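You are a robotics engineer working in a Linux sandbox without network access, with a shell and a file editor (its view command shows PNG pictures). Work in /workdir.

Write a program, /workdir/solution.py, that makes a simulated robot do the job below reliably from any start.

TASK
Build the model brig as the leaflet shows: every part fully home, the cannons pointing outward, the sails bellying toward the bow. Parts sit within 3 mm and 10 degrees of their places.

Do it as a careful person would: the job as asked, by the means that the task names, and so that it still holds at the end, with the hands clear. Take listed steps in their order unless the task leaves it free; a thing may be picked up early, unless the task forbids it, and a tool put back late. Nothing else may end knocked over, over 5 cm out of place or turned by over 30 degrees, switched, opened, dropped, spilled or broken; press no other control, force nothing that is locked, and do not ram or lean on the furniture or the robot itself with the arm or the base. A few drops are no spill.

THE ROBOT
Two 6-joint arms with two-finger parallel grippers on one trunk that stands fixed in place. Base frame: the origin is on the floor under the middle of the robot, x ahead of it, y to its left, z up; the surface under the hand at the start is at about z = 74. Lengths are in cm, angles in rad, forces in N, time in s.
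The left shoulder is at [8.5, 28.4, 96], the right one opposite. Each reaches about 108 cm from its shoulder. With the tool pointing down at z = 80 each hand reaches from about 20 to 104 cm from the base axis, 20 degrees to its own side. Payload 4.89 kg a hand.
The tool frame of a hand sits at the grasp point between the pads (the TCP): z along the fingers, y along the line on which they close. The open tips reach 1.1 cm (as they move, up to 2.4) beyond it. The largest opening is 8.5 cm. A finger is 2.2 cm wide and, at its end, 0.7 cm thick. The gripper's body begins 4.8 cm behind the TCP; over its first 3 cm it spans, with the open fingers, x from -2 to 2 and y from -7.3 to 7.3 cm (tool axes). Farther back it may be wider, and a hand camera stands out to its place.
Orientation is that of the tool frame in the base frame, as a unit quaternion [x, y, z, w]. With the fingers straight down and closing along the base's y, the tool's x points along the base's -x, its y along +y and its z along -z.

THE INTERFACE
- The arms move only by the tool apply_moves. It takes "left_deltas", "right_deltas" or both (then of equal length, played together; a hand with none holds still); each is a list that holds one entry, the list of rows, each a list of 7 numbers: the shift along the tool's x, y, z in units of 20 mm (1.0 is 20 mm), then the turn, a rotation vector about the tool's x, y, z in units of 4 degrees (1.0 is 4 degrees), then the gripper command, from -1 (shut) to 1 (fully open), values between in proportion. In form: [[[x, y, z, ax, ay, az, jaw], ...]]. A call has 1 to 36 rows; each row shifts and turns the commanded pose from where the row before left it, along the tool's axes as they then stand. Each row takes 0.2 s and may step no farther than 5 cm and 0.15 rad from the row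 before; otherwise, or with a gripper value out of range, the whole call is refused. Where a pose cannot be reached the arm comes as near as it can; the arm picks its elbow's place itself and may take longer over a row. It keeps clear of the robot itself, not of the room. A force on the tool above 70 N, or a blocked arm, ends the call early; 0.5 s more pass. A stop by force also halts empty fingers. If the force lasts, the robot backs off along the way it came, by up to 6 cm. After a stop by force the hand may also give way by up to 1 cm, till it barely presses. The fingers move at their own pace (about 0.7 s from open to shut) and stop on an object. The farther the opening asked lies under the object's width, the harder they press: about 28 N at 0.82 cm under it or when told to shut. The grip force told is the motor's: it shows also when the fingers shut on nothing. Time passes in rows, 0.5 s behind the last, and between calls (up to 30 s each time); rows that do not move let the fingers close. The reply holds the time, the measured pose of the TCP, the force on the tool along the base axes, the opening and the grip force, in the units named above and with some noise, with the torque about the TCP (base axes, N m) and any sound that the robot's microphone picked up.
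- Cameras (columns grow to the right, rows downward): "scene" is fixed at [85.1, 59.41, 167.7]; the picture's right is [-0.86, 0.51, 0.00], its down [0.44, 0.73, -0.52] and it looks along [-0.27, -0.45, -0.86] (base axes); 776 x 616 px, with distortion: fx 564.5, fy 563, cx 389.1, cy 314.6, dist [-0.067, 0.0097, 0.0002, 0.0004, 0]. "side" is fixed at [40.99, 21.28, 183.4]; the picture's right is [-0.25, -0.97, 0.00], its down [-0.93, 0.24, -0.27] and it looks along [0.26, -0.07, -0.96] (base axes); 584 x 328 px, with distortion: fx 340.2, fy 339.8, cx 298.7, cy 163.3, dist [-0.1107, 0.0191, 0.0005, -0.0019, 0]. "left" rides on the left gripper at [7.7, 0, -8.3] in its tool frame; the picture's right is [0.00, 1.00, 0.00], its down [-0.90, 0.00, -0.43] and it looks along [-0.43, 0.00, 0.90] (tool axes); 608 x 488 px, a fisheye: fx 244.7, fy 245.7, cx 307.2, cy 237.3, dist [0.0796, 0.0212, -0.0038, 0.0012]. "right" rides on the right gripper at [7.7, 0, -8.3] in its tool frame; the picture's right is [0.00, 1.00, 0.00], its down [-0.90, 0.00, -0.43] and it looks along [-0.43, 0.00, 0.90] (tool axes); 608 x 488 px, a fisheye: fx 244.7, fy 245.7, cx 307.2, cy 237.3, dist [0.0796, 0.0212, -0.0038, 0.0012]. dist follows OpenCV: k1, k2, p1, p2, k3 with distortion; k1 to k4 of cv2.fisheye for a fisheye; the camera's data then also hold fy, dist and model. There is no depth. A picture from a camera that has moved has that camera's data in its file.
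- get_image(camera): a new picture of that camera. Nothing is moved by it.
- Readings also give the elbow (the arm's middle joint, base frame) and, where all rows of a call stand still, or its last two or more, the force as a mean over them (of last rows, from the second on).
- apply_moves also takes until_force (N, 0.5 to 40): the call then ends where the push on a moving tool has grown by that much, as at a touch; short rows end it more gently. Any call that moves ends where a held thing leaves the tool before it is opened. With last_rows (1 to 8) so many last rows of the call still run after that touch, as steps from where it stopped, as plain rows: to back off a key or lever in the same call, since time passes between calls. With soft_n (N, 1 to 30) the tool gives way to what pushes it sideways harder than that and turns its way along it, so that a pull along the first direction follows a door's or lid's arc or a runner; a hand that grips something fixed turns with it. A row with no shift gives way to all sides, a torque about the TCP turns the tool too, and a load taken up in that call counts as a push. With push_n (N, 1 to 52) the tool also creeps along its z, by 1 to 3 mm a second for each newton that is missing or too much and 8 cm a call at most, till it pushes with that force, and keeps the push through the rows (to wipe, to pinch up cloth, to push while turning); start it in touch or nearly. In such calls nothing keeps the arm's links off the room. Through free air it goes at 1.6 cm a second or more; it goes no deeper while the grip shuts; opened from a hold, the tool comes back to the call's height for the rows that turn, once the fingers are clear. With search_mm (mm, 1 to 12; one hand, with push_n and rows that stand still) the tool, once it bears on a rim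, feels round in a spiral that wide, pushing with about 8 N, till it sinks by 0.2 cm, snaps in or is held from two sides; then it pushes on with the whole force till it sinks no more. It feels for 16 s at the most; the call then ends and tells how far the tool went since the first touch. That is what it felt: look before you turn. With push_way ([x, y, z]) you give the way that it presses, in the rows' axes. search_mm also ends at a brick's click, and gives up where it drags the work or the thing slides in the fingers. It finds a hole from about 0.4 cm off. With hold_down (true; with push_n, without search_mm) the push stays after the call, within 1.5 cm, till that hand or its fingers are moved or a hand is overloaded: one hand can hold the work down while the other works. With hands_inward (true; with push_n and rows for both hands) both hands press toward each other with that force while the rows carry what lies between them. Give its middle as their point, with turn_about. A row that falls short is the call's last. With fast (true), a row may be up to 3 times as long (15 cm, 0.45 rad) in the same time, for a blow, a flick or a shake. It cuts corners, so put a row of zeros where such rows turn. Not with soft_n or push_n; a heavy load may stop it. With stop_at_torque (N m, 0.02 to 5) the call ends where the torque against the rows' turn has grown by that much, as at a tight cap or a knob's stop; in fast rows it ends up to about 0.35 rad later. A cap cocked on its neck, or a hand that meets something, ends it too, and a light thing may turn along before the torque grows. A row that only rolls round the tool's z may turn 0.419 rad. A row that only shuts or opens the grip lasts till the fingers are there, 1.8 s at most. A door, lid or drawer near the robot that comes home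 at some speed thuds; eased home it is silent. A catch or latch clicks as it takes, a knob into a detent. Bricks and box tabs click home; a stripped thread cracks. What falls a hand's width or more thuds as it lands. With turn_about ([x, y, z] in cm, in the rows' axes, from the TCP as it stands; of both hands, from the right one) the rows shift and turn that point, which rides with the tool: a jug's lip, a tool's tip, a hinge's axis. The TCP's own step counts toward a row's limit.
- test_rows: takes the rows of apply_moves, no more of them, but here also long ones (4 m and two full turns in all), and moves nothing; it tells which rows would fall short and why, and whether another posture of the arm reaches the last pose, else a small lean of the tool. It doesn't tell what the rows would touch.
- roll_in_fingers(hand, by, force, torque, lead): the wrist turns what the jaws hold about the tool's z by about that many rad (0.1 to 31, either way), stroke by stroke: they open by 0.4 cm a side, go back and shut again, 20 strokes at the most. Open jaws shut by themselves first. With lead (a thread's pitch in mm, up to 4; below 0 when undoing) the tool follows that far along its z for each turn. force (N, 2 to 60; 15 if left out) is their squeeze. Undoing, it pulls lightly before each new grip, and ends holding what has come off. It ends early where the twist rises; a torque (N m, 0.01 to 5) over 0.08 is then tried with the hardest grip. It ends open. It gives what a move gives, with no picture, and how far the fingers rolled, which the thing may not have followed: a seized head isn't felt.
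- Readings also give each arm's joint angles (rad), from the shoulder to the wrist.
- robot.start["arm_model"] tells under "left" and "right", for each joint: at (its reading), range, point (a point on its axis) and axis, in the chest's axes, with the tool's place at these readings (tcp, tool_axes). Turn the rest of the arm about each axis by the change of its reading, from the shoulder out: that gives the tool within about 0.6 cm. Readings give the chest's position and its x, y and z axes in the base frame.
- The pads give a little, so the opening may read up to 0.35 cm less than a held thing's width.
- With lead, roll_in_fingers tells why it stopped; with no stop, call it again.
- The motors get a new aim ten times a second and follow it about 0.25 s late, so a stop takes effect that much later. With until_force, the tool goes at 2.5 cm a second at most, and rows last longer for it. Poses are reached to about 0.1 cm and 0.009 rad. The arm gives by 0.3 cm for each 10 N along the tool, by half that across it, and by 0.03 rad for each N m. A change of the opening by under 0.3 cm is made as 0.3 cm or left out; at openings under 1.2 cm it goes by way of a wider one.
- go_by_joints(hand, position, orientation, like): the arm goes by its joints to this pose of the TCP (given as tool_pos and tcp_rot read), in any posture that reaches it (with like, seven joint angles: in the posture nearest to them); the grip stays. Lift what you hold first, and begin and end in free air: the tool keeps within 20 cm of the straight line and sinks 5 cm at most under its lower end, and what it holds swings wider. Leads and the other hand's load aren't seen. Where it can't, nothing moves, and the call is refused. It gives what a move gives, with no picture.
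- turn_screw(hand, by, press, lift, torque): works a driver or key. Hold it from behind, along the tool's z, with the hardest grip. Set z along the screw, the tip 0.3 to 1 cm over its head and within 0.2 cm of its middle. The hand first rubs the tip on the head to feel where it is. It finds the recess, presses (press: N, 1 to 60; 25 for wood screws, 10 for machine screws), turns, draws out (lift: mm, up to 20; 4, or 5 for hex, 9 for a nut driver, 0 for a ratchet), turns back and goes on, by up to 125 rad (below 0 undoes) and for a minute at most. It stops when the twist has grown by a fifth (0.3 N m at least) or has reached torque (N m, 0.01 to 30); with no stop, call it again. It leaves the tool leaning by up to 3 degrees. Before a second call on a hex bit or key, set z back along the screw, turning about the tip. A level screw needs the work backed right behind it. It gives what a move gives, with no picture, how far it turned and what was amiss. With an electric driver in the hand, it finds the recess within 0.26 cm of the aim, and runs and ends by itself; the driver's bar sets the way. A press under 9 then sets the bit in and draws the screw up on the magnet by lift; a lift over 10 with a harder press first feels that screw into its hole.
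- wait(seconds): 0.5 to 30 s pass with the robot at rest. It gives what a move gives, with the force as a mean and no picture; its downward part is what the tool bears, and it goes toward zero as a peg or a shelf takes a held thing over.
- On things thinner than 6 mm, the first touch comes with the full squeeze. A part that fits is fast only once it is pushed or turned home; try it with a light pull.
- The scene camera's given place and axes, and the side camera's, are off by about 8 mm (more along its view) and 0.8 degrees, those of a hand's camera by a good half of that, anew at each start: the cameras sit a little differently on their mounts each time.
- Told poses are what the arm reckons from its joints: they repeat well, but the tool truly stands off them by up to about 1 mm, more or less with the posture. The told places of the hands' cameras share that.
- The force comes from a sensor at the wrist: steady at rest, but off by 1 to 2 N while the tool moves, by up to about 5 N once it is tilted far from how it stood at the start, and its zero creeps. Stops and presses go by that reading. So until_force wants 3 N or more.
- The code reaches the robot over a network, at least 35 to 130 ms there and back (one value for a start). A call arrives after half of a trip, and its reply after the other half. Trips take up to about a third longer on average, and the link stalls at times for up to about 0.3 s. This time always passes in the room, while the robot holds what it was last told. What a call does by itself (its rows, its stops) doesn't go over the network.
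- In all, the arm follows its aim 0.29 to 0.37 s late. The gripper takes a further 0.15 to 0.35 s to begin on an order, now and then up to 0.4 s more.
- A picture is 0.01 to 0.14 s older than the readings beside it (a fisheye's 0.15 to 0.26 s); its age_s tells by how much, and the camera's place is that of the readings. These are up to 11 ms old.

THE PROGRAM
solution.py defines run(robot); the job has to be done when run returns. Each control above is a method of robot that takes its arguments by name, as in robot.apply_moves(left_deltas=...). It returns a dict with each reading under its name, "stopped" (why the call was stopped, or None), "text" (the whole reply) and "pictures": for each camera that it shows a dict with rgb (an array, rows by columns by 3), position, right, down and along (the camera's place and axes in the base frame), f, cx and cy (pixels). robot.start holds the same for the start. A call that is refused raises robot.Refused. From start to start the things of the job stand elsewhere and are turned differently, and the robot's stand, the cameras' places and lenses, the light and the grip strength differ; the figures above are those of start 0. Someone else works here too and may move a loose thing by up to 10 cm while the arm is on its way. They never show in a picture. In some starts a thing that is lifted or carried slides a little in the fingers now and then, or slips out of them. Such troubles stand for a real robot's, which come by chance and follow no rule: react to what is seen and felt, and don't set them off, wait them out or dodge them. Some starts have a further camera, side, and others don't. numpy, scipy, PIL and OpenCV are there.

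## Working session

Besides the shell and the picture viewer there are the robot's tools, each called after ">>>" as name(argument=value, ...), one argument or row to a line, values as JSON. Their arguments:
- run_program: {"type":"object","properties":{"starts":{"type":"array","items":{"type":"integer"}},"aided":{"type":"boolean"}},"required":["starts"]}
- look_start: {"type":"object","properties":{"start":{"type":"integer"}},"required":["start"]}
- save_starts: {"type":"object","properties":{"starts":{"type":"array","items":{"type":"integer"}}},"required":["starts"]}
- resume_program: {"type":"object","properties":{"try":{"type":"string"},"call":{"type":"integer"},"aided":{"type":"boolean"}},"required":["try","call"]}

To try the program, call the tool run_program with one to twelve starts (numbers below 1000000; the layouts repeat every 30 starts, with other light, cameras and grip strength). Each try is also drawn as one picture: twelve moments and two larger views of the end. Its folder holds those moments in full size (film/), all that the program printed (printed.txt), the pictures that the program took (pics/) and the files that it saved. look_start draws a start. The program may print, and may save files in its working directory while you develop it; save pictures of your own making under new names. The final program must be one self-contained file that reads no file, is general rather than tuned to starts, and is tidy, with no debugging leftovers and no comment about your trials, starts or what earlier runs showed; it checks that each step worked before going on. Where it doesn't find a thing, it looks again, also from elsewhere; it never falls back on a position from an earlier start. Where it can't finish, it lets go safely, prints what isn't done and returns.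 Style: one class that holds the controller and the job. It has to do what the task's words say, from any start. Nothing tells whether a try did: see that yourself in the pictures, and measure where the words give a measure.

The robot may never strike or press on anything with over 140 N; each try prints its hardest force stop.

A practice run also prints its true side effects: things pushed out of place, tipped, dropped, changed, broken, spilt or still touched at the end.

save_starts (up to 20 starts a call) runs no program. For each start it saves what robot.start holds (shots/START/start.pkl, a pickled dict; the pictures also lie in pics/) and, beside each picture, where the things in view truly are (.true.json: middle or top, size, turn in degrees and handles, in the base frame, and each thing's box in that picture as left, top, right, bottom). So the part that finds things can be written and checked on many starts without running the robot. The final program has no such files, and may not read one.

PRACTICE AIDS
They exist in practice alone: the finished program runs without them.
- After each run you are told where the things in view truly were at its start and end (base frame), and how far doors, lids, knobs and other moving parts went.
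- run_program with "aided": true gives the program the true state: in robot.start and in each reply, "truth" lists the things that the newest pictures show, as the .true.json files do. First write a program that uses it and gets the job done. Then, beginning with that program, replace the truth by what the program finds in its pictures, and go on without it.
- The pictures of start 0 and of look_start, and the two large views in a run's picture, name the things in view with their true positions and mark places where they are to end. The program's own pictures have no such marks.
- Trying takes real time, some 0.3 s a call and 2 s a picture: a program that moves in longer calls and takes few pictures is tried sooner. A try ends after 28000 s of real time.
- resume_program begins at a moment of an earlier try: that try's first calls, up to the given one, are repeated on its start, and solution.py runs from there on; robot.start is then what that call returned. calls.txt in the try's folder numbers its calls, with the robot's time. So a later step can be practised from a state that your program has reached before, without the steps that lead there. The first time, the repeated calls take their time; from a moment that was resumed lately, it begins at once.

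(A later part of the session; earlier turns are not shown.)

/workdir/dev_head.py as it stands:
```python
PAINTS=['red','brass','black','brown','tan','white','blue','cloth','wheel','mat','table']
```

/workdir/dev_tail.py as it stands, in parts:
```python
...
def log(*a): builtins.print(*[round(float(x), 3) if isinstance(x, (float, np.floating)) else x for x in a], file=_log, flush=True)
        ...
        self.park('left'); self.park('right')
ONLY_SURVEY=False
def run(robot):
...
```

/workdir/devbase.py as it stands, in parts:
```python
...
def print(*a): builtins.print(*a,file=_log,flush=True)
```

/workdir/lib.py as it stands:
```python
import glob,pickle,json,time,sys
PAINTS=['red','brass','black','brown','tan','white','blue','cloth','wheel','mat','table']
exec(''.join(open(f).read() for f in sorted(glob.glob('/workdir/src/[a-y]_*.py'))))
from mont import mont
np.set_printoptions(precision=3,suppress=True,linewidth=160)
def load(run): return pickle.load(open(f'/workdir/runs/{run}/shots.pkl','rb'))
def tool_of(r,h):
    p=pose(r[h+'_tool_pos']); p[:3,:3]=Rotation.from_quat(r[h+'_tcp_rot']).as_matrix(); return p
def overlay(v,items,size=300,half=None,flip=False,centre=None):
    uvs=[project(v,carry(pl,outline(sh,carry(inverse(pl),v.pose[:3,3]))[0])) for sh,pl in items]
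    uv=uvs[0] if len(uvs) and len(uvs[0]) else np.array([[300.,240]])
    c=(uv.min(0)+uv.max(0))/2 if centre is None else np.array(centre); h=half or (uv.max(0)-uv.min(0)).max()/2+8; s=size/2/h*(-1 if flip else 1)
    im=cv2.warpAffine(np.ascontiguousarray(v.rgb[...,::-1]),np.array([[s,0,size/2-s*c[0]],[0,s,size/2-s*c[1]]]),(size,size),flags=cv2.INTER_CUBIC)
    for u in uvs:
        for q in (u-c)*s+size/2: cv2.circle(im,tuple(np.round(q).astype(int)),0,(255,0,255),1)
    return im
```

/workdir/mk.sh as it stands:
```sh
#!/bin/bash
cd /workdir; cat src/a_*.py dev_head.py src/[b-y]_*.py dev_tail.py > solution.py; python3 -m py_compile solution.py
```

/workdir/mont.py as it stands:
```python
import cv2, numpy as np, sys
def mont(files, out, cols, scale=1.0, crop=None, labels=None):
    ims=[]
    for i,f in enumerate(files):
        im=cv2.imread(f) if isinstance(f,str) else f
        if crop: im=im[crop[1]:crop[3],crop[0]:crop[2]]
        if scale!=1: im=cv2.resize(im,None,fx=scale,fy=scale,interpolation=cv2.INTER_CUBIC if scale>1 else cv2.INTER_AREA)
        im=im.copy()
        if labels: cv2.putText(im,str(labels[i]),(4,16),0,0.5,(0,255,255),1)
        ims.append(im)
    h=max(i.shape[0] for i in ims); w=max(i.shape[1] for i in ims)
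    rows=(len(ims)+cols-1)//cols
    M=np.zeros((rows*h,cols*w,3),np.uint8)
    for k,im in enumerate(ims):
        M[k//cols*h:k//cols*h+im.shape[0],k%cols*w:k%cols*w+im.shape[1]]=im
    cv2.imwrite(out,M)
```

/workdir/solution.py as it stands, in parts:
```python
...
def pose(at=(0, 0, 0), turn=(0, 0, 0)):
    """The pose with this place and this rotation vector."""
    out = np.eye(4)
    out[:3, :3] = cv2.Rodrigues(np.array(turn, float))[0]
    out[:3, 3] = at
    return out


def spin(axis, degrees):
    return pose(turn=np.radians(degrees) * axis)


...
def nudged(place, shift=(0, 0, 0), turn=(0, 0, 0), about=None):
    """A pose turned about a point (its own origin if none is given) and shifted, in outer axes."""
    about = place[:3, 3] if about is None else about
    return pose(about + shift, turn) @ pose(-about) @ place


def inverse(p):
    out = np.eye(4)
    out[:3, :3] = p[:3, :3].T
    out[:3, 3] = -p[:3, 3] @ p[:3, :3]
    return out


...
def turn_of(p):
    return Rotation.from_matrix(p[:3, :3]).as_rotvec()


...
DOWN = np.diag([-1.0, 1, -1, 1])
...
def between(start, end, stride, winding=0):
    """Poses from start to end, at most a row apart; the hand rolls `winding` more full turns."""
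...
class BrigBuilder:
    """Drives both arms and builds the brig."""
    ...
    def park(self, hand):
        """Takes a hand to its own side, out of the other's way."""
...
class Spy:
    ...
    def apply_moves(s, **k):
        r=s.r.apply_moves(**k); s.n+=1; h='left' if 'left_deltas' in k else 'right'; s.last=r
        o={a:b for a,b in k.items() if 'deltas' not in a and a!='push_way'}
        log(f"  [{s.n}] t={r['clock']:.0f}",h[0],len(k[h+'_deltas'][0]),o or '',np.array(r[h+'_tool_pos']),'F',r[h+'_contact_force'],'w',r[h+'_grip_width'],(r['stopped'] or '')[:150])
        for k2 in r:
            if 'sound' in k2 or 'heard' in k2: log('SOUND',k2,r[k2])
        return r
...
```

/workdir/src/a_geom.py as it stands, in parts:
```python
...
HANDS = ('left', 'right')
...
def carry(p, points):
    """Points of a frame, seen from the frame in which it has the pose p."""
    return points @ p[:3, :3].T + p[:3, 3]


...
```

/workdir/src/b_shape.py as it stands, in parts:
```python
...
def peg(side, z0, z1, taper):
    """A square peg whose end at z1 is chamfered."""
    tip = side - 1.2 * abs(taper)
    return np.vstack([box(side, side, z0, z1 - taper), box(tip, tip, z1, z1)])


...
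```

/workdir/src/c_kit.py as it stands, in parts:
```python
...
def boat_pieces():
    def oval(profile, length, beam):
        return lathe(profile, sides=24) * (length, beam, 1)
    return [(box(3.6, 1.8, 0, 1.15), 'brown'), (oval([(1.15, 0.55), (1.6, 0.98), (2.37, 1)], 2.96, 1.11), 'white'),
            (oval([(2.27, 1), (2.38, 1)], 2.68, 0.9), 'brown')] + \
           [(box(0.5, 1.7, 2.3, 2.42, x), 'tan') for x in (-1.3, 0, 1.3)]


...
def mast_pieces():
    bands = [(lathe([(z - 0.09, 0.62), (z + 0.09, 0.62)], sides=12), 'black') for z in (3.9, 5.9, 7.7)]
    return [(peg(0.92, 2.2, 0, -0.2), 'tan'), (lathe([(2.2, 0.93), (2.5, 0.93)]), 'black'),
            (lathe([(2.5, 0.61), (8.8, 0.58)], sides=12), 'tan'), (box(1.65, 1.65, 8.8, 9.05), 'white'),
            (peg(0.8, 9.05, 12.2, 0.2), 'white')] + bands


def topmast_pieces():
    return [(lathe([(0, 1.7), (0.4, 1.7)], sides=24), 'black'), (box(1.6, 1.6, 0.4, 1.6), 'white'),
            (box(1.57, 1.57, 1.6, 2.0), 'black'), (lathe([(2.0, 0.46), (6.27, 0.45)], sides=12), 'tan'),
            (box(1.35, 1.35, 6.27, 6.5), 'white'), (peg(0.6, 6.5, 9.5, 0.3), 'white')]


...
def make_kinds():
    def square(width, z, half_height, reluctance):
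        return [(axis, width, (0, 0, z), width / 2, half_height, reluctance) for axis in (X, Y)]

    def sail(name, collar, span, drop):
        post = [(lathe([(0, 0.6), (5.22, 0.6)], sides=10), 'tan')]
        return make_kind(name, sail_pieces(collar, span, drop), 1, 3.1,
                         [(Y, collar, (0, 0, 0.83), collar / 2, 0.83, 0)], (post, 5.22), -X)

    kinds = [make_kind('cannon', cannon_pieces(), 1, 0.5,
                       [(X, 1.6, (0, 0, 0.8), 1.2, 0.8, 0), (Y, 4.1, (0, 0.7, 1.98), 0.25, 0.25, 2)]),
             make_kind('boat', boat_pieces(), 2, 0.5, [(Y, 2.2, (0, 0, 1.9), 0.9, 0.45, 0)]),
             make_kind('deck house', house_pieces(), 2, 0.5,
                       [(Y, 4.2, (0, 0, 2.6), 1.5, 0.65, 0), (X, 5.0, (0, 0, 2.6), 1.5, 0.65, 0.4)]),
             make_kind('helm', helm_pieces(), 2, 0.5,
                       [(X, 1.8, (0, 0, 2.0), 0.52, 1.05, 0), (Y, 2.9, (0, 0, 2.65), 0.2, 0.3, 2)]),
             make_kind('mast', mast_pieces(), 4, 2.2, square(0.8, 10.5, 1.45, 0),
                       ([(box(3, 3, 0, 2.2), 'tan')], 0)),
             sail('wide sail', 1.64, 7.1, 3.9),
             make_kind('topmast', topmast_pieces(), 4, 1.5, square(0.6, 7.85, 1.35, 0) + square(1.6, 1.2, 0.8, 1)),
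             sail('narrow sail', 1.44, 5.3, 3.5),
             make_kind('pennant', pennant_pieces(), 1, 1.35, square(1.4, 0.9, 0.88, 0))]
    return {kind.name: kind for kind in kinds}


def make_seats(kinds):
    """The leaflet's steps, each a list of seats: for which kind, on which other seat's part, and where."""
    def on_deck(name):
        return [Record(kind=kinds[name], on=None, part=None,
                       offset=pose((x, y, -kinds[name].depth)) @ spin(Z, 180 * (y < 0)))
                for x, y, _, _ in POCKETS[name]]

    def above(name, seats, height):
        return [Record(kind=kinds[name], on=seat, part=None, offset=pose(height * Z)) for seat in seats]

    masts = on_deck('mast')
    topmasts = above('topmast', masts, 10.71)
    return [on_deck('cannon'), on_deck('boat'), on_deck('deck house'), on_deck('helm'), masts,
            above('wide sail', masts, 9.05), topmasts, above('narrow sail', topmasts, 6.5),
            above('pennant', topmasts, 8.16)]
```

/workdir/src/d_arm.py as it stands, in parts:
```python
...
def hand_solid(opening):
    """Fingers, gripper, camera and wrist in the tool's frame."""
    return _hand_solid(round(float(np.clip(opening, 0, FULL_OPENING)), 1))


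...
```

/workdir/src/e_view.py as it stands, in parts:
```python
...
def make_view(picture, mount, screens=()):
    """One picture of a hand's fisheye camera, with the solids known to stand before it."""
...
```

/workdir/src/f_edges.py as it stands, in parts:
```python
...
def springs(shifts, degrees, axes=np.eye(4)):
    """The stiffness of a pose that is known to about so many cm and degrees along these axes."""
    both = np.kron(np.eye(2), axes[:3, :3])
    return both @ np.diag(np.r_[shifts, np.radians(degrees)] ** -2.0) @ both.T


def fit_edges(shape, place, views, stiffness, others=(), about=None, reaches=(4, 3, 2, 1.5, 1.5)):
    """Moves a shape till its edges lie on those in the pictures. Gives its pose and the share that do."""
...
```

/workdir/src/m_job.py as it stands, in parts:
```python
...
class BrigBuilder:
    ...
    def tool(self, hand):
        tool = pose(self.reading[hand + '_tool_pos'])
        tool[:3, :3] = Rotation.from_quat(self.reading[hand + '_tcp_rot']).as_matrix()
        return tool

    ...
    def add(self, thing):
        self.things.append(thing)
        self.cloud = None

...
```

View /workdir/runs/010_start1/film.png

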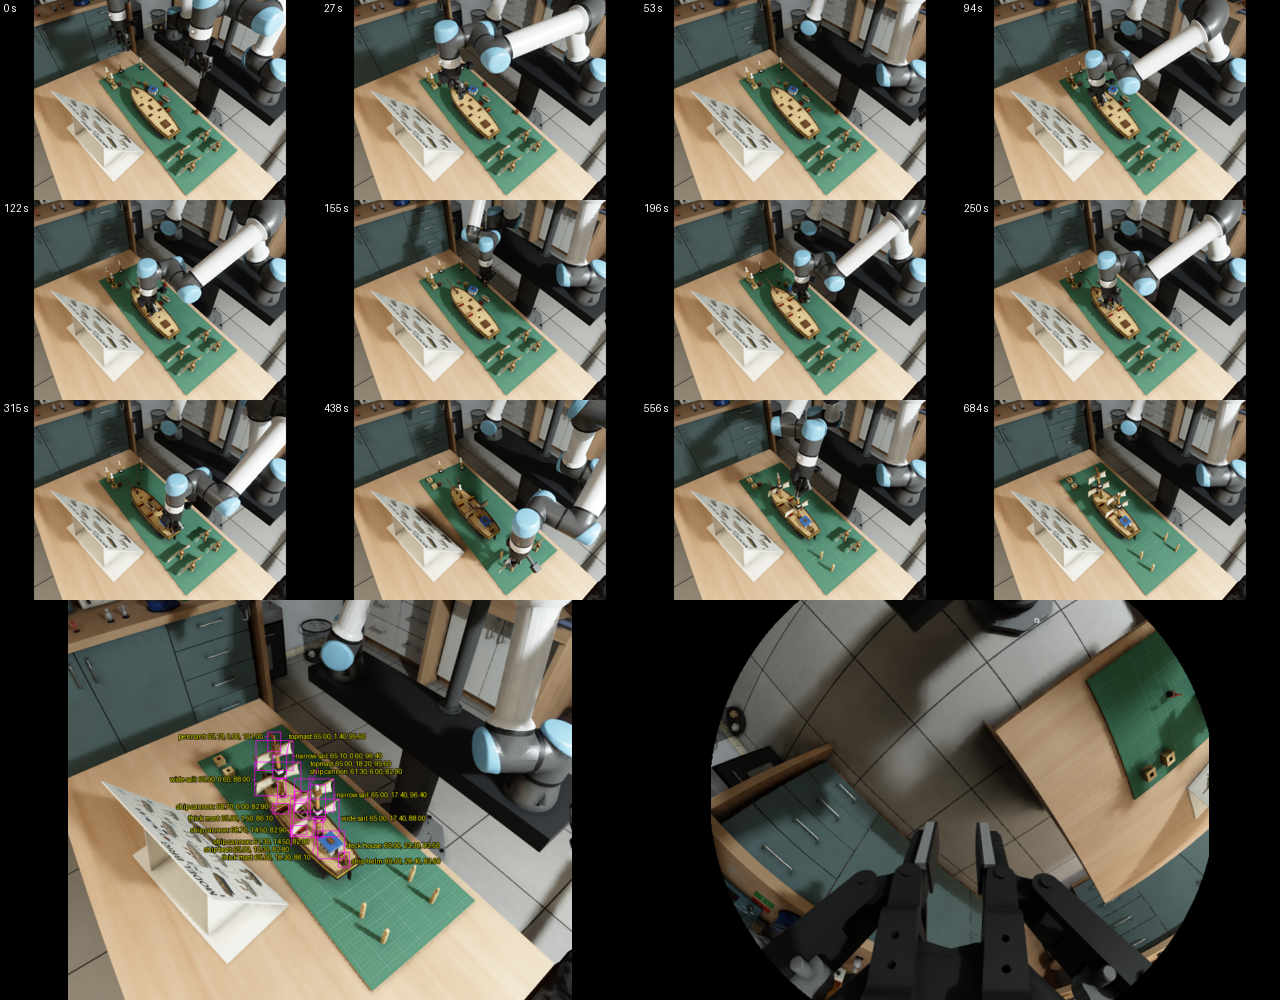

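```bash
cd /workdir && for r in 010_start1 010_start7 010_start0 010_start9; do echo "## $r"; grep -v '^  \[' runs/$r/log.txt | sed -n '/=====/,$p' | awk '/^=====/{printf "\n%s %s:",$2,($3 ~ /^[a-z]/)?$3:""} /^gap after/{printf " s%s",$4; next} /^gap/{printf " g%s",$2} /^pulled before/{printf " pb%s",$4; next} /^pulled/{printf " PULL%s",$2} /^pushed/{printf " push%s",$2} /^back/{printf " b%s",$2} /^NO/{printf " %s",$0} /^home/{i=index($0,"foot_top_z"); printf " %s",substr($0,i+13,14)}'; echo; done; grep -A14 '===== boat' runs/010_start7/log.txt | cut -c1-200
```

```text
## 010_start1

cannon : g0.012 pb0.531 b0.022 push0.001 PULL0.001 b0.001 [81.6, 84.1]}]
cannon : g0.466 s0.016 pb0.506 b0.016 push-0.014 PULL-0.004 b-0.004 [81.6, 84.1]}]
cannon : g0.006 pb0.506 b0.006 push-0.004 PULL0.006 b-0.004 [81.6, 84.1]}]
cannon : g0.011 pb0.441 b0.011 push-0.01 PULL-0.011 b-0.004 [81.6, 84.1]}]
boat : g0.008 pb0.528 b0.038 push-0.002 PULL-0.002 b-0.002 [81.6, 84.0]}]
deck house: g-0.017 pb0.483 b-0.017 push-0.037 PULL-0.037 b-0.037 [81.6, 85.4]}]
helm : g0.007 pb0.527 b0.047 push0.027 PULL0.027 b0.027 [81.6, 85.7]}]
mast : g2.058 s0.088 pb0.608 b0.108 push0.098 PULL0.108 b0.108 [80.0, 92.2]}]
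mast : g0.082 pb0.512 b0.102 push0.091 PULL0.092 b0.092 [80.0, 92.2]}]
wide sail: g0.053 pb0.583 b0.033 push0.003 PULL0.023 b0.023 [85.1, 90.9]}]
wide sail: g0.174 pb0.574 b0.154 push0.104 PULL0.114 b0.114 [85.1, 90.9]}]
topmast : g0.226 s0.155 pb0.254 b0.225 push0.164 PULL0.205 b0.205 [90.8, 100.3]}
topmast : g0.207 s0.159 pb0.209 b0.197 push0.14 [90.8, 100.3]}
narrow sail: g0.118 pb0.568 b0.108 push0.097 PULL0.108 b0.108 [93.7, 99.0]}]
narrow sail: g0.137 pb0.587 b0.118 push0.122 PULL0.119 b0.128 [93.7, 99.0]}]
pennant : g0.157 pb0.585 b0.133 push0.036 PULL0.12 b0.11 [98.9, 103.0]} NO PLAN pennant
## 010_start7

cannon : g0.003 pb0.464 b0.014 push-0.016 [81.6, 84.1]}]
cannon : g-0.022 pb0.448 b-0.022 push-0.032 PULL-0.032 b-0.032 [81.6, 84.1]}]
cannon : g0.009 pb0.419 b-0.021 push-0.031 PULL-0.021 b-0.021 [81.6, 84.1]}]
cannon : g0.475 s-0.377 pb-0.358 b-0.359 push-0.477 [81.6, 84.1]}] NO PLAN boat
deck house: g-0.055 pb0.405 b-0.065 push-0.075 PULL-0.075 b-0.075 [81.6, 85.4]}]
helm : g0.001 pb0.471 b0.001 push-0.019 PULL-0.019 b-0.019 [81.6, 85.7]}]
mast : g2.042 s0.033 pb0.433 b0.034 push0.034 PULL0.035 b0.035 [80.0, 92.2]}]
mast : g0.061 pb0.551 b0.071 push0.061 PULL0.061 b0.061 [80.0, 92.2]}]
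wide sail: g0.12 pb0.63 b0.12 push0.08 PULL0.1 b0.101 [85.2, 90.8]}]
wide sail: g0.094 pb0.534 b0.074 push0.025 PULL0.044 b0.044 [85.1, 90.9]}]
topmast : g0.149 pb0.649 b0.159 push0.089 PULL0.139 b0.138 [90.8, 100.3]}
topmast : g0.133 pb0.603 b0.133 push0.083 PULL-0.037 b-0.027 [90.8, 100.3]}
narrow sail: g0.131 pb0.621 b0.131 push0.114 PULL0.113 b0.115 [93.7, 99.0]}]
narrow sail: g0.072 pb0.582 b0.052 push0.013 PULL0.013 b0.013 [93.7, 99.0]}]
pennant : g0.18 pb0.591 b0.149 push0.068 PULL0.128 b0.129 [98.9, 103.0]} NO PLAN pennant
## 010_start0

cannon : g0.019 pb0.499 b-0.001 push-0.051 PULL-0.041 b-0.041 [81.6, 84.1]}]
cannon : g-0.014 pb0.486 b-0.024 push-0.044 PULL-0.044 b-0.044 [81.6, 84.1]}]
cannon : g0.228 s0.258 g0.714 s0.183 pb0.663 b0.193 push0.193 PULL0.193 b0.193 [81.6, 84.1]}]
cannon : g-0.009 pb0.471 b-0.029 push-0.199 PULL-0.199 b-0.199 [81.6, 84.1]}]
boat : g0.005 pb0.525 b-0.005 push-0.105 PULL-0.105 b-0.105 [81.6, 84.0]}]
deck house: g-0.022 pb0.488 b-0.012 push-0.022 PULL-0.022 b-0.022 [81.6, 85.4]}]
helm : g0.008 pb0.498 b0.008 push-0.002 PULL-0.002 b-0.002 [81.6, 85.7]}]
mast : g0.065 pb0.515 b0.055 push0.045 PULL0.055 b0.055 [80.0, 92.2]}]
mast : g0.071 pb0.071 b0.071 push0.063 [80.0, 92.2]}]
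wide sail: g0.08 pb0.57 b0.081 push0.025 PULL0.055 b0.056 [85.1, 90.9]}]
wide sail: g0.222 s0.172 pb0.192 b0.182 push0.142 PULL0.172 b0.172 [85.1, 90.9]}]
topmast : g1.793 s0.603 g0.62 s0.537 g0.53 s0.468 g0.495 s0.414 NO INSERT
## 010_start9

cannon : g0.024 pb0.494 b0.024 push-0.006 PULL-0.006 b-0.006 [81.6, 84.1]}]
cannon : g0.43 s-0.001 pb-0.002 b-0.002 push-0.011 [81.6, 84.1]}]
cannon : g0.01 pb0.517 b0.038 push0.008 PULL0.015 b0.013 [81.6, 84.1]}]
cannon : g0.575 s-0.006 pb0.484 b-0.026 push-0.025 PULL-0.026 b-0.026 [81.6, 84.1]}]
boat : g0.015 pb0.535 b0.015 push-0.005 PULL-0.005 b-0.005 [81.6, 84.0]}]
deck house: g0.497 s-0.003 pb0.487 b-0.023 push-0.043 PULL-0.043 b-0.043 [81.6, 85.4]}]
helm : g-0.014 pb0.416 b-0.034 push-0.044 PULL-0.044 b-0.044 [81.6, 85.7]}]
mast : g2.242 s0.084 pb0.494 b0.064 push0.054 PULL0.054 b0.054 [80.0, 92.2]}]
mast : g2.057 s0.025 pb0.035 b0.025 push0.028 PULL0.028 b0.028 [80.0, 92.2]}]
wide sail: g0.175 pb0.675 b0.175 push0.136 PULL0.155 b0.155 [85.1, 90.9]}]
wide sail: g0.127 pb0.604 b0.147 push0.121 PULL0.144 b0.14 [85.1, 90.9]}]
topmast : g0.477 s0.438 g0.432 s0.423 g0.432 s0.393 g0.439 s0.252 NO INSERT
```

```bash
cd /workdir && cat >> lib.py <<'E'
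def loadrun(run):
    D=pickle.load(open(f'/workdir/runs/{run}/shots.pkl','rb')); return D
def view_at(D,i,mount=None):
    s=dict(D['shots'][i]); s['rgb']=cv2.imdecode(s['rgb'],1); h=s['cam']; r=s['last']; o=HANDS[h=='left']
    v=make_view(s,D['mount'][h] if mount is None else mount,[(hand_solid(r[h+'_grip_width']).screen,tool_of(r,h)),(hand_solid(r[o+'_grip_width']),tool_of(r,o))])
    v.tool=tool_of(r,h); v.s=s; return v
E
cat > t4.py <<'E'
from lib import *
K=make_kinds(); D=loadrun(sys.argv[1]); out=[]; seen=set()
for i,s in enumerate(D['shots']):
    if s.get('load') and s['load'][0] not in seen:
        n,g=s['load']; seen.add(n); v=view_at(D,i); sh=K[n].shape
        pl,q=fit_edges(sh,v.tool@g,[v],springs((0.1,0.04,0.02),(0.4,1,1),v.tool),about=carry(v.tool,1.5*Z))
        out.append(overlay(v,[(sh,pl)],400,half=75 if 'sail' in n else None))
mont(out,'v/m1.png',3)
E
python3 t4.py 010_start1
```

```text
(no output)
```

View /workdir/v/m1.png

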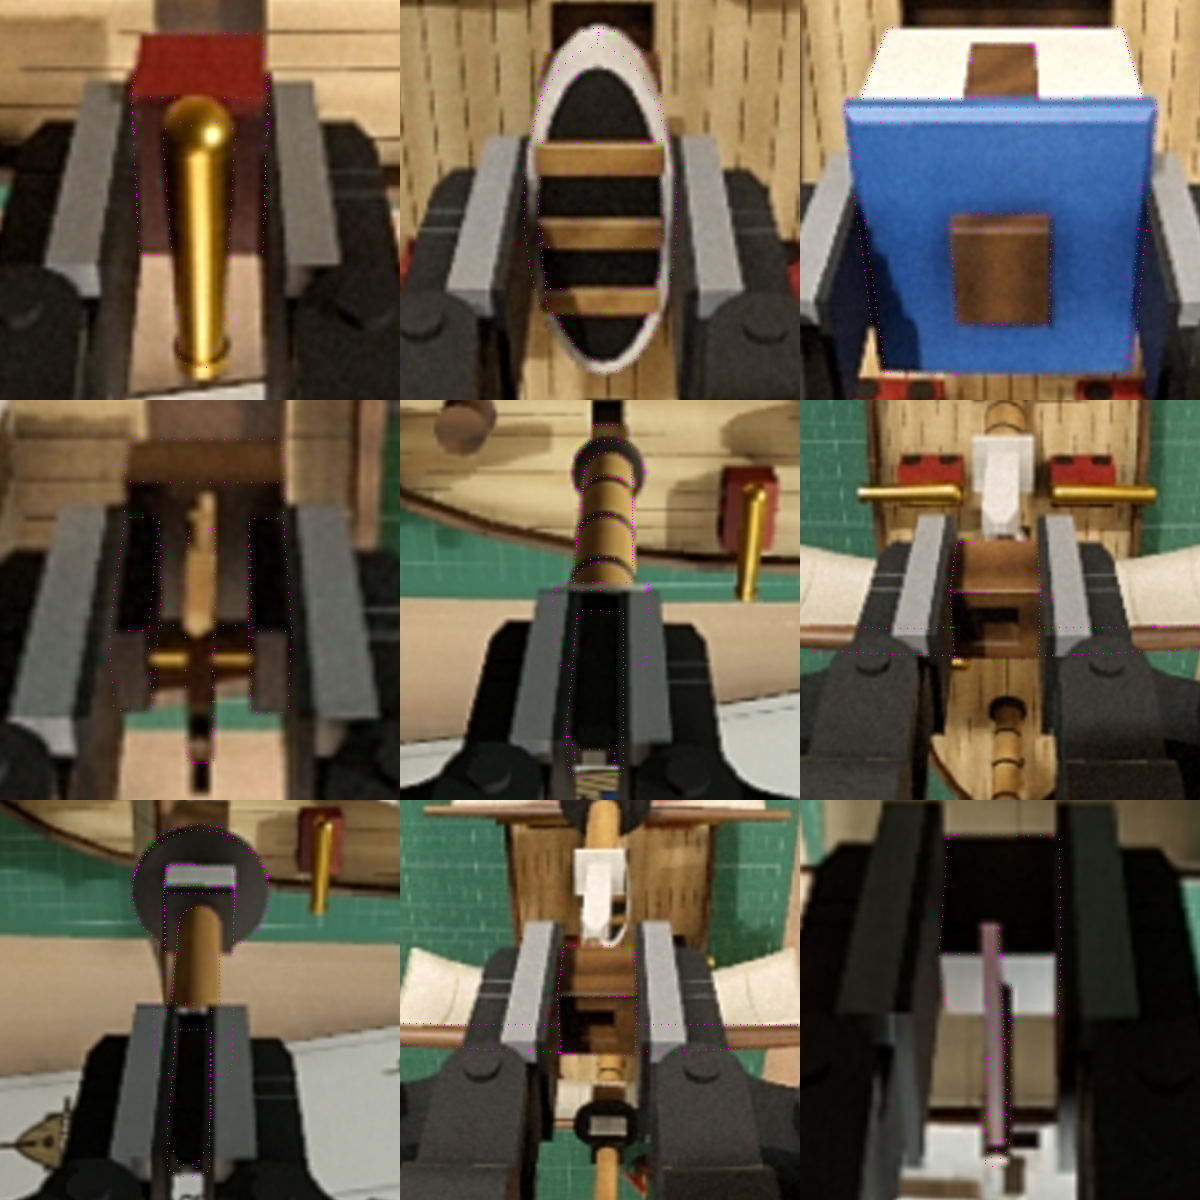

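```bash
cd /workdir && cat > t5.py <<'E'
import re,sys,numpy as np
np.set_printoptions(precision=2,suppress=True)
for run in sys.argv[1:]:
    L=open(f'runs/{run}/log.txt').read().split('\n')
    pos=lambda l:np.array(re.findall(r'\[([^\]]*)\] F',l)[0].split(),float)
    for i,l in enumerate(L):
        if l.startswith('====='): name=l[6:].split(' [')[0]+' '+re.search('(left|right)',l)[1]+' '+l.split('tool ')[1].split('cpu')[0]
        if l.startswith('refit_load'): ld=l[11:]; j=i
        if l.startswith('gap after search'):
            calls=[x for x in L[j:i] if x.startswith('  [')]
            print(run[4:],name,ld,'\n    settle calls',len(calls)-2,'descent drift',(pos(calls[-2])-pos(calls[-3]))[:2],'search',pos(calls[-1])-pos(calls[-2]),calls[-1].split(' F ')[1][:150])
E
python3 t5.py 010_start1 010_start7 010_start9 | grep -A1 -v -e topmast -e '^  ' | cut -c1-230; sed -n '/===== mast/,/^gap/p' runs/010_start1/log.txt | cut -c1-150 | head -40
```

```text
start1 cannon left [0.   0.   3.15] [ 127.3 -127.3    0. ]  0.536 shift [-0.03 -0.05 -0.  ] turn [-0.1  -0.11  0.7 ] 
    settle calls 3 descent drift [ 0.   -0.04] search [-0.08 -0.1  -0.45] [0.3, 0.1, 1.3] w 1.61 stopped in row 2 (left hand): it sank and bears again, or is held from two sides; the commanded pose is now the measured one
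start1 mast right [ 0.    0.   11.75] [ 127.3 -127.3    0. ]  0.589 shift [ 0.04 -0.04 -0.  ] turn [0.12 0.43 0.04] 
    settle calls 2 descent drift [0. 0.] search [ 0.04 -0.02 -1.97] [0.3, -0.3, 0.6] w 0.81 stopped in row 2 (right hand): it sank and bears again, or is held from two sides; the commanded pose is now the measured one
--
start7 cannon left [0.   0.7  3.64] [  0. 180.   0.]  0.577 shift [-0.03 -0.11 -0.01] turn [ 0.17  0.84 -0.58] 
    settle calls 3 descent drift [ 0.   -0.02] search [-0.18  0.13 -0.84] [12.9, -5.1, 7.1] w 4.12 
start7 mast right [ 0.    0.   11.75] [ 127.3 -127.3    0. ]  0.523 shift [-0.05 -0.03 -0.  ] turn [0.2  0.08 0.13] 
    settle calls 3 descent drift [ 0.01 -0.01] search [ 0.07 -0.13 -2.01] [-0.8, 0.1, 0.6] w 0.81 stopped in row 2 (right hand): it sank and bears again, or is held from two sides; the commanded pose is now the measured one
start9 cannon right [0.   0.   3.15] [127.3 127.3   0. ]  0.408 shift [-0.06  0.   -0.  ] turn [-0.1   0.34 -0.1 ] 
    settle calls 3 descent drift [ 0.02 -0.04] search [-0.17 -0.1  -0.43] [3.1, 2.9, 5.5] w 1.59 
start9 cannon left [-0.43  0.7   3.58] [  0. 165.   0.]  0.578 shift [ 0.02 -0.05 -0.01] turn [ 0.09  0.47 -0.37] 
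    settle calls 3 descent drift [ 0.   -0.03] search [-0.17 -0.05 -0.59] [0.1, 0.0, 1.7] w 4.11 stopped in row 2 (left hand): it sank and bears again, or is held from two sides; the commanded pose is now the measured one
start9 deck house left [0.   0.   3.94] [180.   0.   0.]  0.716 shift [-0.02  0.03  0.01] turn [-0.04  0.19  0.01] 
    settle calls 3 descent drift [-0.05 -0.04] search [-0.23  0.06 -0.5 ] [0.9, 0.0, 0.0] w 4.14 stopped in row 2 (left hand): it sank and bears again, or is held from two sides; the commanded pose is now the measured one
start9 mast right [ 0.    0.   11.75] [ 127.3 -127.3    0. ]  0.513 shift [-0.   -0.01 -0.01] turn [0.25 0.47 0.31] 
    settle calls 3 descent drift [0.02 0.03] search [-0.25 -0.14 -2.16] [-0.4, -0.2, 1.5] w 0.81 stopped in row 2 (right hand): it sank and bears again, or is held from two sides; the commanded pose is now the measured one
start9 mast right [ 0.   -0.4  11.99] [-119.3  119.3   15.7]  0.486 shift [-0.13  0.01  0.05] turn [ 0.15 -1.02 -0.02] 
    settle calls 3 descent drift [ 0.04 -0.03] search [-0.14  0.12 -2.03] [-3.2, -1.8, 8.2] w 0.81 
===== mast [ 70.87 -29.14  74.8 ] [ -0.3   0.2 -89. ] right cost 0.099 w 0.8 2.4 1.7 tool [ 0.    0.   11.75] [ 127.3 -127.3    0. ] cpu 9.554
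  [187] t=320 l 13  [ 38.08  62.15 105.86] F [0.2, -0.3, -0.6] w 2.29 
  [188] t=323 r 13  [ 70.91 -29.04  92.52] F [-0.3, -0.1, -0.7] w 2.48 
  [189] picture 41 right
refit mast 0.597 moved [ 0.01  0.02 -0.  ] [ 0.2 -0.1  0.2]
  [190] t=324 r 3  [ 70.96 -29.18  89.05] F [-0.1, -0.1, -0.2] w 2.48 
  [191] t=326 r 7 {'until_force': 8} [ 70.85 -29.14  86.53] F [-0.1, 0.0, 0.2] w 2.48 
  [192] t=328 r 1  [ 70.84 -29.13  86.54] F [0.1, 0.1, 0.0] w 0.81 
  [193] t=330 r 7  [ 70.83 -29.12  89.54] F [0.2, 0.1, -0.8] w 0.81 
  [194] t=335 r 21  [65.05  1.45 95.55] F [0.1, 0.1, -0.3] w 0.81 
  [195] picture 42 right
refit_load 0.589 shift [ 0.04 -0.04 -0.  ] turn [0.12 0.43 0.04]
seat [64.97  1.35 79.9 ] shift [-0.01 -0.1  -0.  ] turn [-0.    0.   -0.11]
  [196] t=336 r 4  [64.83  1.35 94.21] F [-0.5, -0.1, -0.2] w 0.81 
  [197] t=338 r 6  [64.84  1.37 94.24] F [-0.1, 0.1, -0.2] w 0.81 
  [198] t=340 r 16 {'until_force': 6} [64.84  1.37 93.7 ] F [0.1, -0.2, 0.2] w 0.81 stopped in row 6 (right hand): the force on the tool changed by as
gap 2.058
===== mast [ 70.9  -22.2   74.79] [ -0.6  -0.2 -91.1] right cost 0.289 w 0.8 2.4 1.7 tool [ 0.    0.   11.75] [ 127.3 -127.3    0. ] cpu 9.867
  [208] t=356 r 10  [ 71.03 -22.06  92.5 ] F [0.4, 0.5, -0.3] w 2.36 
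  [209] picture 44 right
refit mast 0.603 moved [-0.03 -0.03 -0.01] [-0.1  0.3  0.4]
  [210] t=358 r 3  [ 70.9  -22.06  89.01] F [0.2, 0.1, -0.4] w 2.36 
  [211] t=360 r 6 {'until_force': 8} [ 71.02 -22.15  86.61] F [0.3, 0.5, 0.2] w 2.36 
  [212] t=361 r 1  [ 70.97 -22.14  86.62] F [0.1, 2.0, -0.3] w 0.81 
  [213] t=363 r 7  [ 70.96 -22.11  89.64] F [0.3, 0.9, -0.3] w 0.81 
  [214] t=369 r 26  [64.86 18.28 95.63] F [-0.3, 0.0, -0.3] w 0.81 
  [215] picture 45 right
refit_load 0.582 shift [-0.04 -0.05 -0.  ] turn [ 0.25  0.13 -0.09]
seat [65.   18.15 79.9 ] shift [-0.02 -0.11 -0.  ] turn [-0.   -0.    0.02]
  [216] t=371 r 4  [65.04 18.14 94.36] F [0.1, 0.1, 0.4] w 0.81 
  [217] t=372 r 5  [64.88 18.14 94.27] F [0.2, 0.9, -0.4] w 0.81 
  [218] t=374 r 5  [65.04 18.17 94.36] F [-0.1, 0.3, -0.4] w 0.81 
  [219] t=378 r 16 {'until_force': 6} [65.02 18.19 91.81] F [0.1, 0.5, 0.1] w 0.81 stopped in row 15 (right hand): the force on the tool changed by as
gap 0.082
```

```bash
cd /workdir && cat > exp_tail.py <<'E'

import pickle
def run(robot):
    b=BrigBuilder(robot); rng=np.random.default_rng(0); out=[]
    for hand,at,yaw in (('right',(65,15,105),-90),('left',(66,5,100),0)):
        aim=b.tool(hand)
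        def go(poses,**k):
            nonlocal aim
            steps=[inverse(a)@c for a,c in zip([aim]+poses,poses)]; aim=poses[-1]
            rows=[[*map(float,s[:3,3]/2),*map(float,np.degrees(turn_of(s))/4),0.] for s in steps]
            b.reading=robot.apply_moves(**{hand+'_deltas':[rows]},**k)
            t=b.tool(hand); return np.r_[t[:3,3]-aim[:3,3],np.degrees(turn_of(t@inverse(aim)))]
        other=HANDS[hand=='left']; b.park(other); aim=b.tool(hand)
        base=pose(at)@spin(Z,yaw)@DOWN
        go(between(aim,base,4)+[base])
        for name,stride,zeros,kw in (('s.5',0.5,1,{}),('s.25',0.25,1,{}),('s.12',0.125,1,{}),('s1z3',1.01,3,{}),('s.25u',0.25,1,dict(until_force=6)),('s.12u',0.125,1,dict(until_force=6))):
            for k in range(5):
                g=nudged(base,np.r_[rng.normal(0,0.1,2),0],np.radians(rng.normal(0,0.4,3))); up=nudged(g,Z)
                e0=go([up,up]); e=go(between(up,g,stride*1.001)+[g]*zeros,**kw)
                out.append((hand,name,e0,e))
    pickle.dump(out,open('out.pkl','wb'))
E
cat src/a_*.py dev_head.py src/[b-y]_*.py exp_tail.py > solution.py
```

```text
(no output)
```

>>> run_program(
  starts=[1],
)

```text
start 1: the program ran to its end; ended at 186 s after 124 calls; force stops 0; side effects: none; picture: runs/011_start1/film.png
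truly, at the start (base frame, cm): ship cannon middle [44.0, 24.7, 76.1], turned 111.0 degrees; ship cannon middle [43.8, -4.4, 76.1], turned -17.0 degrees; ship cannon middle [56.1, 13.7, 76.1], turned 97.0 degrees; ship cannon middle [55.4, 7.8, 76.1], turned -178.0 degrees; deck house middle [53.7, -3.6, 76.7], turned -61.0 degrees; ship boat middle [51.5, 6.5, 76.0], turned -84.0 degrees; ship helm middle [54.5, -10.7, 76.8], turned -110.0 degrees; thick mast middle [71.0, -22.0, 80.9], turned -90.0 degrees; wide sail middle [68.0, 46.2, 78.9], turned -90.0 degrees; topmast middle [46.7, -27.6, 79.5], turned 122.0 degrees; narrow sail middle [52.0, 46.2, 79.1], turned -90.0 degrees; pennant middle [66.9, -20.4, 76.8], turned 126.0 degrees; thick mast middle [71.0, -29.0, 80.9], turned -90.0 degrees; wide sail middle [68.0, 38.7, 78.9], turned -90.0 degrees; topmast middle [60.0, -33.7, 79.5], turned 150.0 degrees; narrow sail middle [52.0, 38.7, 79.1], turned -90.0 degrees
truly, at the end (base frame, cm): ship cannon middle [44.0, 24.7, 76.1], turned 111.0 degrees; ship cannon middle [43.8, -4.4, 76.1], turned -17.0 degrees; ship cannon middle [56.1, 13.7, 76.1], turned 97.0 degrees; ship cannon middle [55.4, 7.8, 76.1], turned -178.0 degrees; deck house middle [53.7, -3.6, 76.7], turned -61.0 degrees; ship boat middle [51.5, 6.5, 76.0], turned -84.0 degrees; ship helm middle [54.5, -10.7, 76.8], turned -110.0 degrees; thick mast middle [71.0, -22.0, 80.9], turned -90.0 degrees; wide sail middle [68.0, 46.2, 78.9], turned -90.0 degrees; topmast middle [46.7, -27.6, 79.5], turned 122.0 degrees; narrow sail middle [52.0, 46.2, 79.1], turned -90.0 degrees; pennant middle [66.9, -20.4, 76.8], turned 126.0 degrees; thick mast middle [71.0, -29.0, 80.9], turned -90.0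 degrees; wide sail middle [68.0, 38.7, 78.9], turned -90.0 degrees; topmast middle [60.0, -33.7, 79.5], turned 150.0 degrees; narrow sail middle [52.0, 38.7, 79.1], turned -90.0 degrees
```

```bash
cd /workdir && python3 -c "
import pickle,numpy as np
np.set_printoptions(precision=2,suppress=True,linewidth=200)
o=pickle.load(open('runs/011_start1/out.pkl','rb'))
for i in range(0,len(o),5):
    e0=np.array([x[2] for x in o[i:i+5]]);e=np.array([x[3] for x in o[i:i+5]]);print(o[i][:2],'up',e0.mean(0),e0.std(0),'dn',e.mean(0),e.std(0))
for x in o[:5]+o[10:15]: print(x[1],x[2],x[3])
"
```

```text
('right', 's.5') up [ 0.01  0.04  0.02 -0.12  0.   -0.04] [0.05 0.02 0.02 0.14 0.07 0.09] dn [ 0.02  0.05  0.04 -0.07 -0.04 -0.03] [0.02 0.02 0.03 0.09 0.11 0.11]
('right', 's.25') up [ 0.01  0.01  0.03 -0.05 -0.1  -0.17] [0.03 0.02 0.01 0.14 0.09 0.07] dn [ 0.04  0.05  0.02 -0.04 -0.11 -0.2 ] [0.01 0.03 0.04 0.12 0.12 0.05]
('right', 's.12') up [-0.02  0.07  0.09 -0.14  0.   -0.12] [0.02 0.02 0.03 0.17 0.12 0.09] dn [-0.01  0.07  0.14 -0.14 -0.03 -0.1 ] [0.03 0.02 0.05 0.17 0.1  0.08]
('right', 's1z3') up [-0.02  0.05  0.24  0.03 -0.11 -0.07] [0.05 0.03 0.02 0.08 0.1  0.1 ] dn [-0.01  0.06  0.23  0.03 -0.11 -0.07] [0.03 0.03 0.02 0.08 0.1  0.1 ]
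('right', 's.25u') up [ 0.04  0.07  0.21 -0.08  0.02 -0.17] [0.03 0.02 0.02 0.1  0.12 0.11] dn [ 0.04  0.1   0.22 -0.08 -0.01 -0.17] [0.02 0.02 0.02 0.1  0.07 0.11]
('right', 's.12u') up [ 0.04  0.11  0.32  0.07 -0.03 -0.16] [0.03 0.04 0.05 0.11 0.08 0.18] dn [ 0.04  0.11  0.37  0.03 -0.03 -0.16] [0.03 0.04 0.07 0.1  0.08 0.18]
('left', 's.5') up [-0.26 -0.13 -0.1   0.12  0.11 -0.35] [0.03 0.04 0.02 0.13 0.13 0.16] dn [-0.25 -0.12 -0.14  0.12  0.13 -0.35] [0.03 0.02 0.02 0.13 0.16 0.16]
('left', 's.25') up [-0.23 -0.06 -0.14  0.02  0.16 -0.28] [0.02 0.04 0.02 0.15 0.12 0.16] dn [-0.22 -0.07 -0.12  0.02  0.16 -0.28] [0.03 0.03 0.03 0.15 0.12 0.16]
('left', 's.12') up [-0.25 -0.07 -0.05  0.12  0.06 -0.34] [0.02 0.02 0.06 0.09 0.18 0.18] dn [-0.25 -0.07 -0.    0.12  0.06 -0.34] [0.03 0.02 0.07 0.09 0.18 0.18]
('left', 's1z3') up [-0.25 -0.09  0.06  0.16  0.04 -0.39] [0.03 0.02 0.04 0.07 0.13 0.09] dn [-0.25 -0.09  0.08  0.16  0.04 -0.39] [0.02 0.01 0.02 0.07 0.13 0.09]
('left', 's.25u') up [-0.25 -0.08  0.08  0.13  0.11 -0.31] [0.02 0.02 0.02 0.13 0.11 0.13] dn [-0.23 -0.1   0.09  0.16  0.11 -0.31] [0.04 0.01 0.   0.12 0.11 0.13]
('left', 's.12u') up [-0.19 -0.11  0.14  0.08  0.03 -0.29] [0.02 0.03 0.04 0.14 0.15 0.09] dn [-0.21 -0.09  0.2   0.08  0.03 -0.29] [0.02 0.03 0.06 0.14 0.15 0.09]
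s.5 [-0.03  0.05  0.02 -0.34  0.04  0.05] [ 0.03  0.08  0.   -0.09 -0.2   0.13]
s.5 [ 0.06  0.05 -0.02 -0.22  0.12 -0.14] [ 0.05  0.03  0.06 -0.22  0.12 -0.14]
s.5 [ 0.03  0.02  0.03  0.04  0.01 -0.15] [ 0.02  0.02  0.02  0.04  0.01 -0.15]
s.5 [ 0.03  0.06  0.05 -0.12 -0.08 -0.01] [ 0.02  0.03  0.07 -0.12 -0.08 -0.01]
s.5 [-0.06  0.    0.    0.02 -0.06  0.04] [-0.02  0.06  0.03  0.02 -0.06  0.04]
s.12 [-0.04  0.05  0.05 -0.08 -0.02  0.03] [-0.01  0.05  0.12 -0.08 -0.02  0.03]
s.12 [-0.01  0.11  0.09 -0.2  -0.09 -0.22] [ 0.    0.09  0.05 -0.2  -0.09 -0.22]
s.12 [-0.01  0.05  0.08 -0.29  0.12 -0.21] [ 0.    0.06  0.15 -0.29 -0.04 -0.13]
s.12 [-0.04  0.06  0.09 -0.28  0.15 -0.09] [-0.06  0.06  0.2  -0.28  0.15 -0.09]
s.12 [ 0.    0.07  0.14  0.17 -0.16 -0.08] [ 0.02  0.1   0.17  0.17 -0.16 -0.08]
```

```bash
cd /workdir && python3 - <<'E'
s=open('src/c_kit.py').read()
s=s.replace("(peg(0.92, 2.2, 0, -0.2), 'tan')","(peg(0.92, 2.2, 0, -0.2), 'black')").replace("2.68, 0.9), 'brown')]","2.68, 0.9), 'black')]")
s=s.replace("mast_pieces(), 4, 2.2,","mast_pieces(), 4, 2.1,").replace("masts, 10.71)","masts, 10.82)").replace("masts, 9.05), topmasts","masts, 9.08), topmasts")
s=s.replace("topmast_pieces(), 4, 1.5,","topmast_pieces(), 4, 1.4,")
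open('src/c_kit.py','w').write(s)
E
sed -i 's/^ONLY_SURVEY=False/ONLY_SURVEY=True/' dev_tail.py; ./mk.sh
```

```text
(no output)
```

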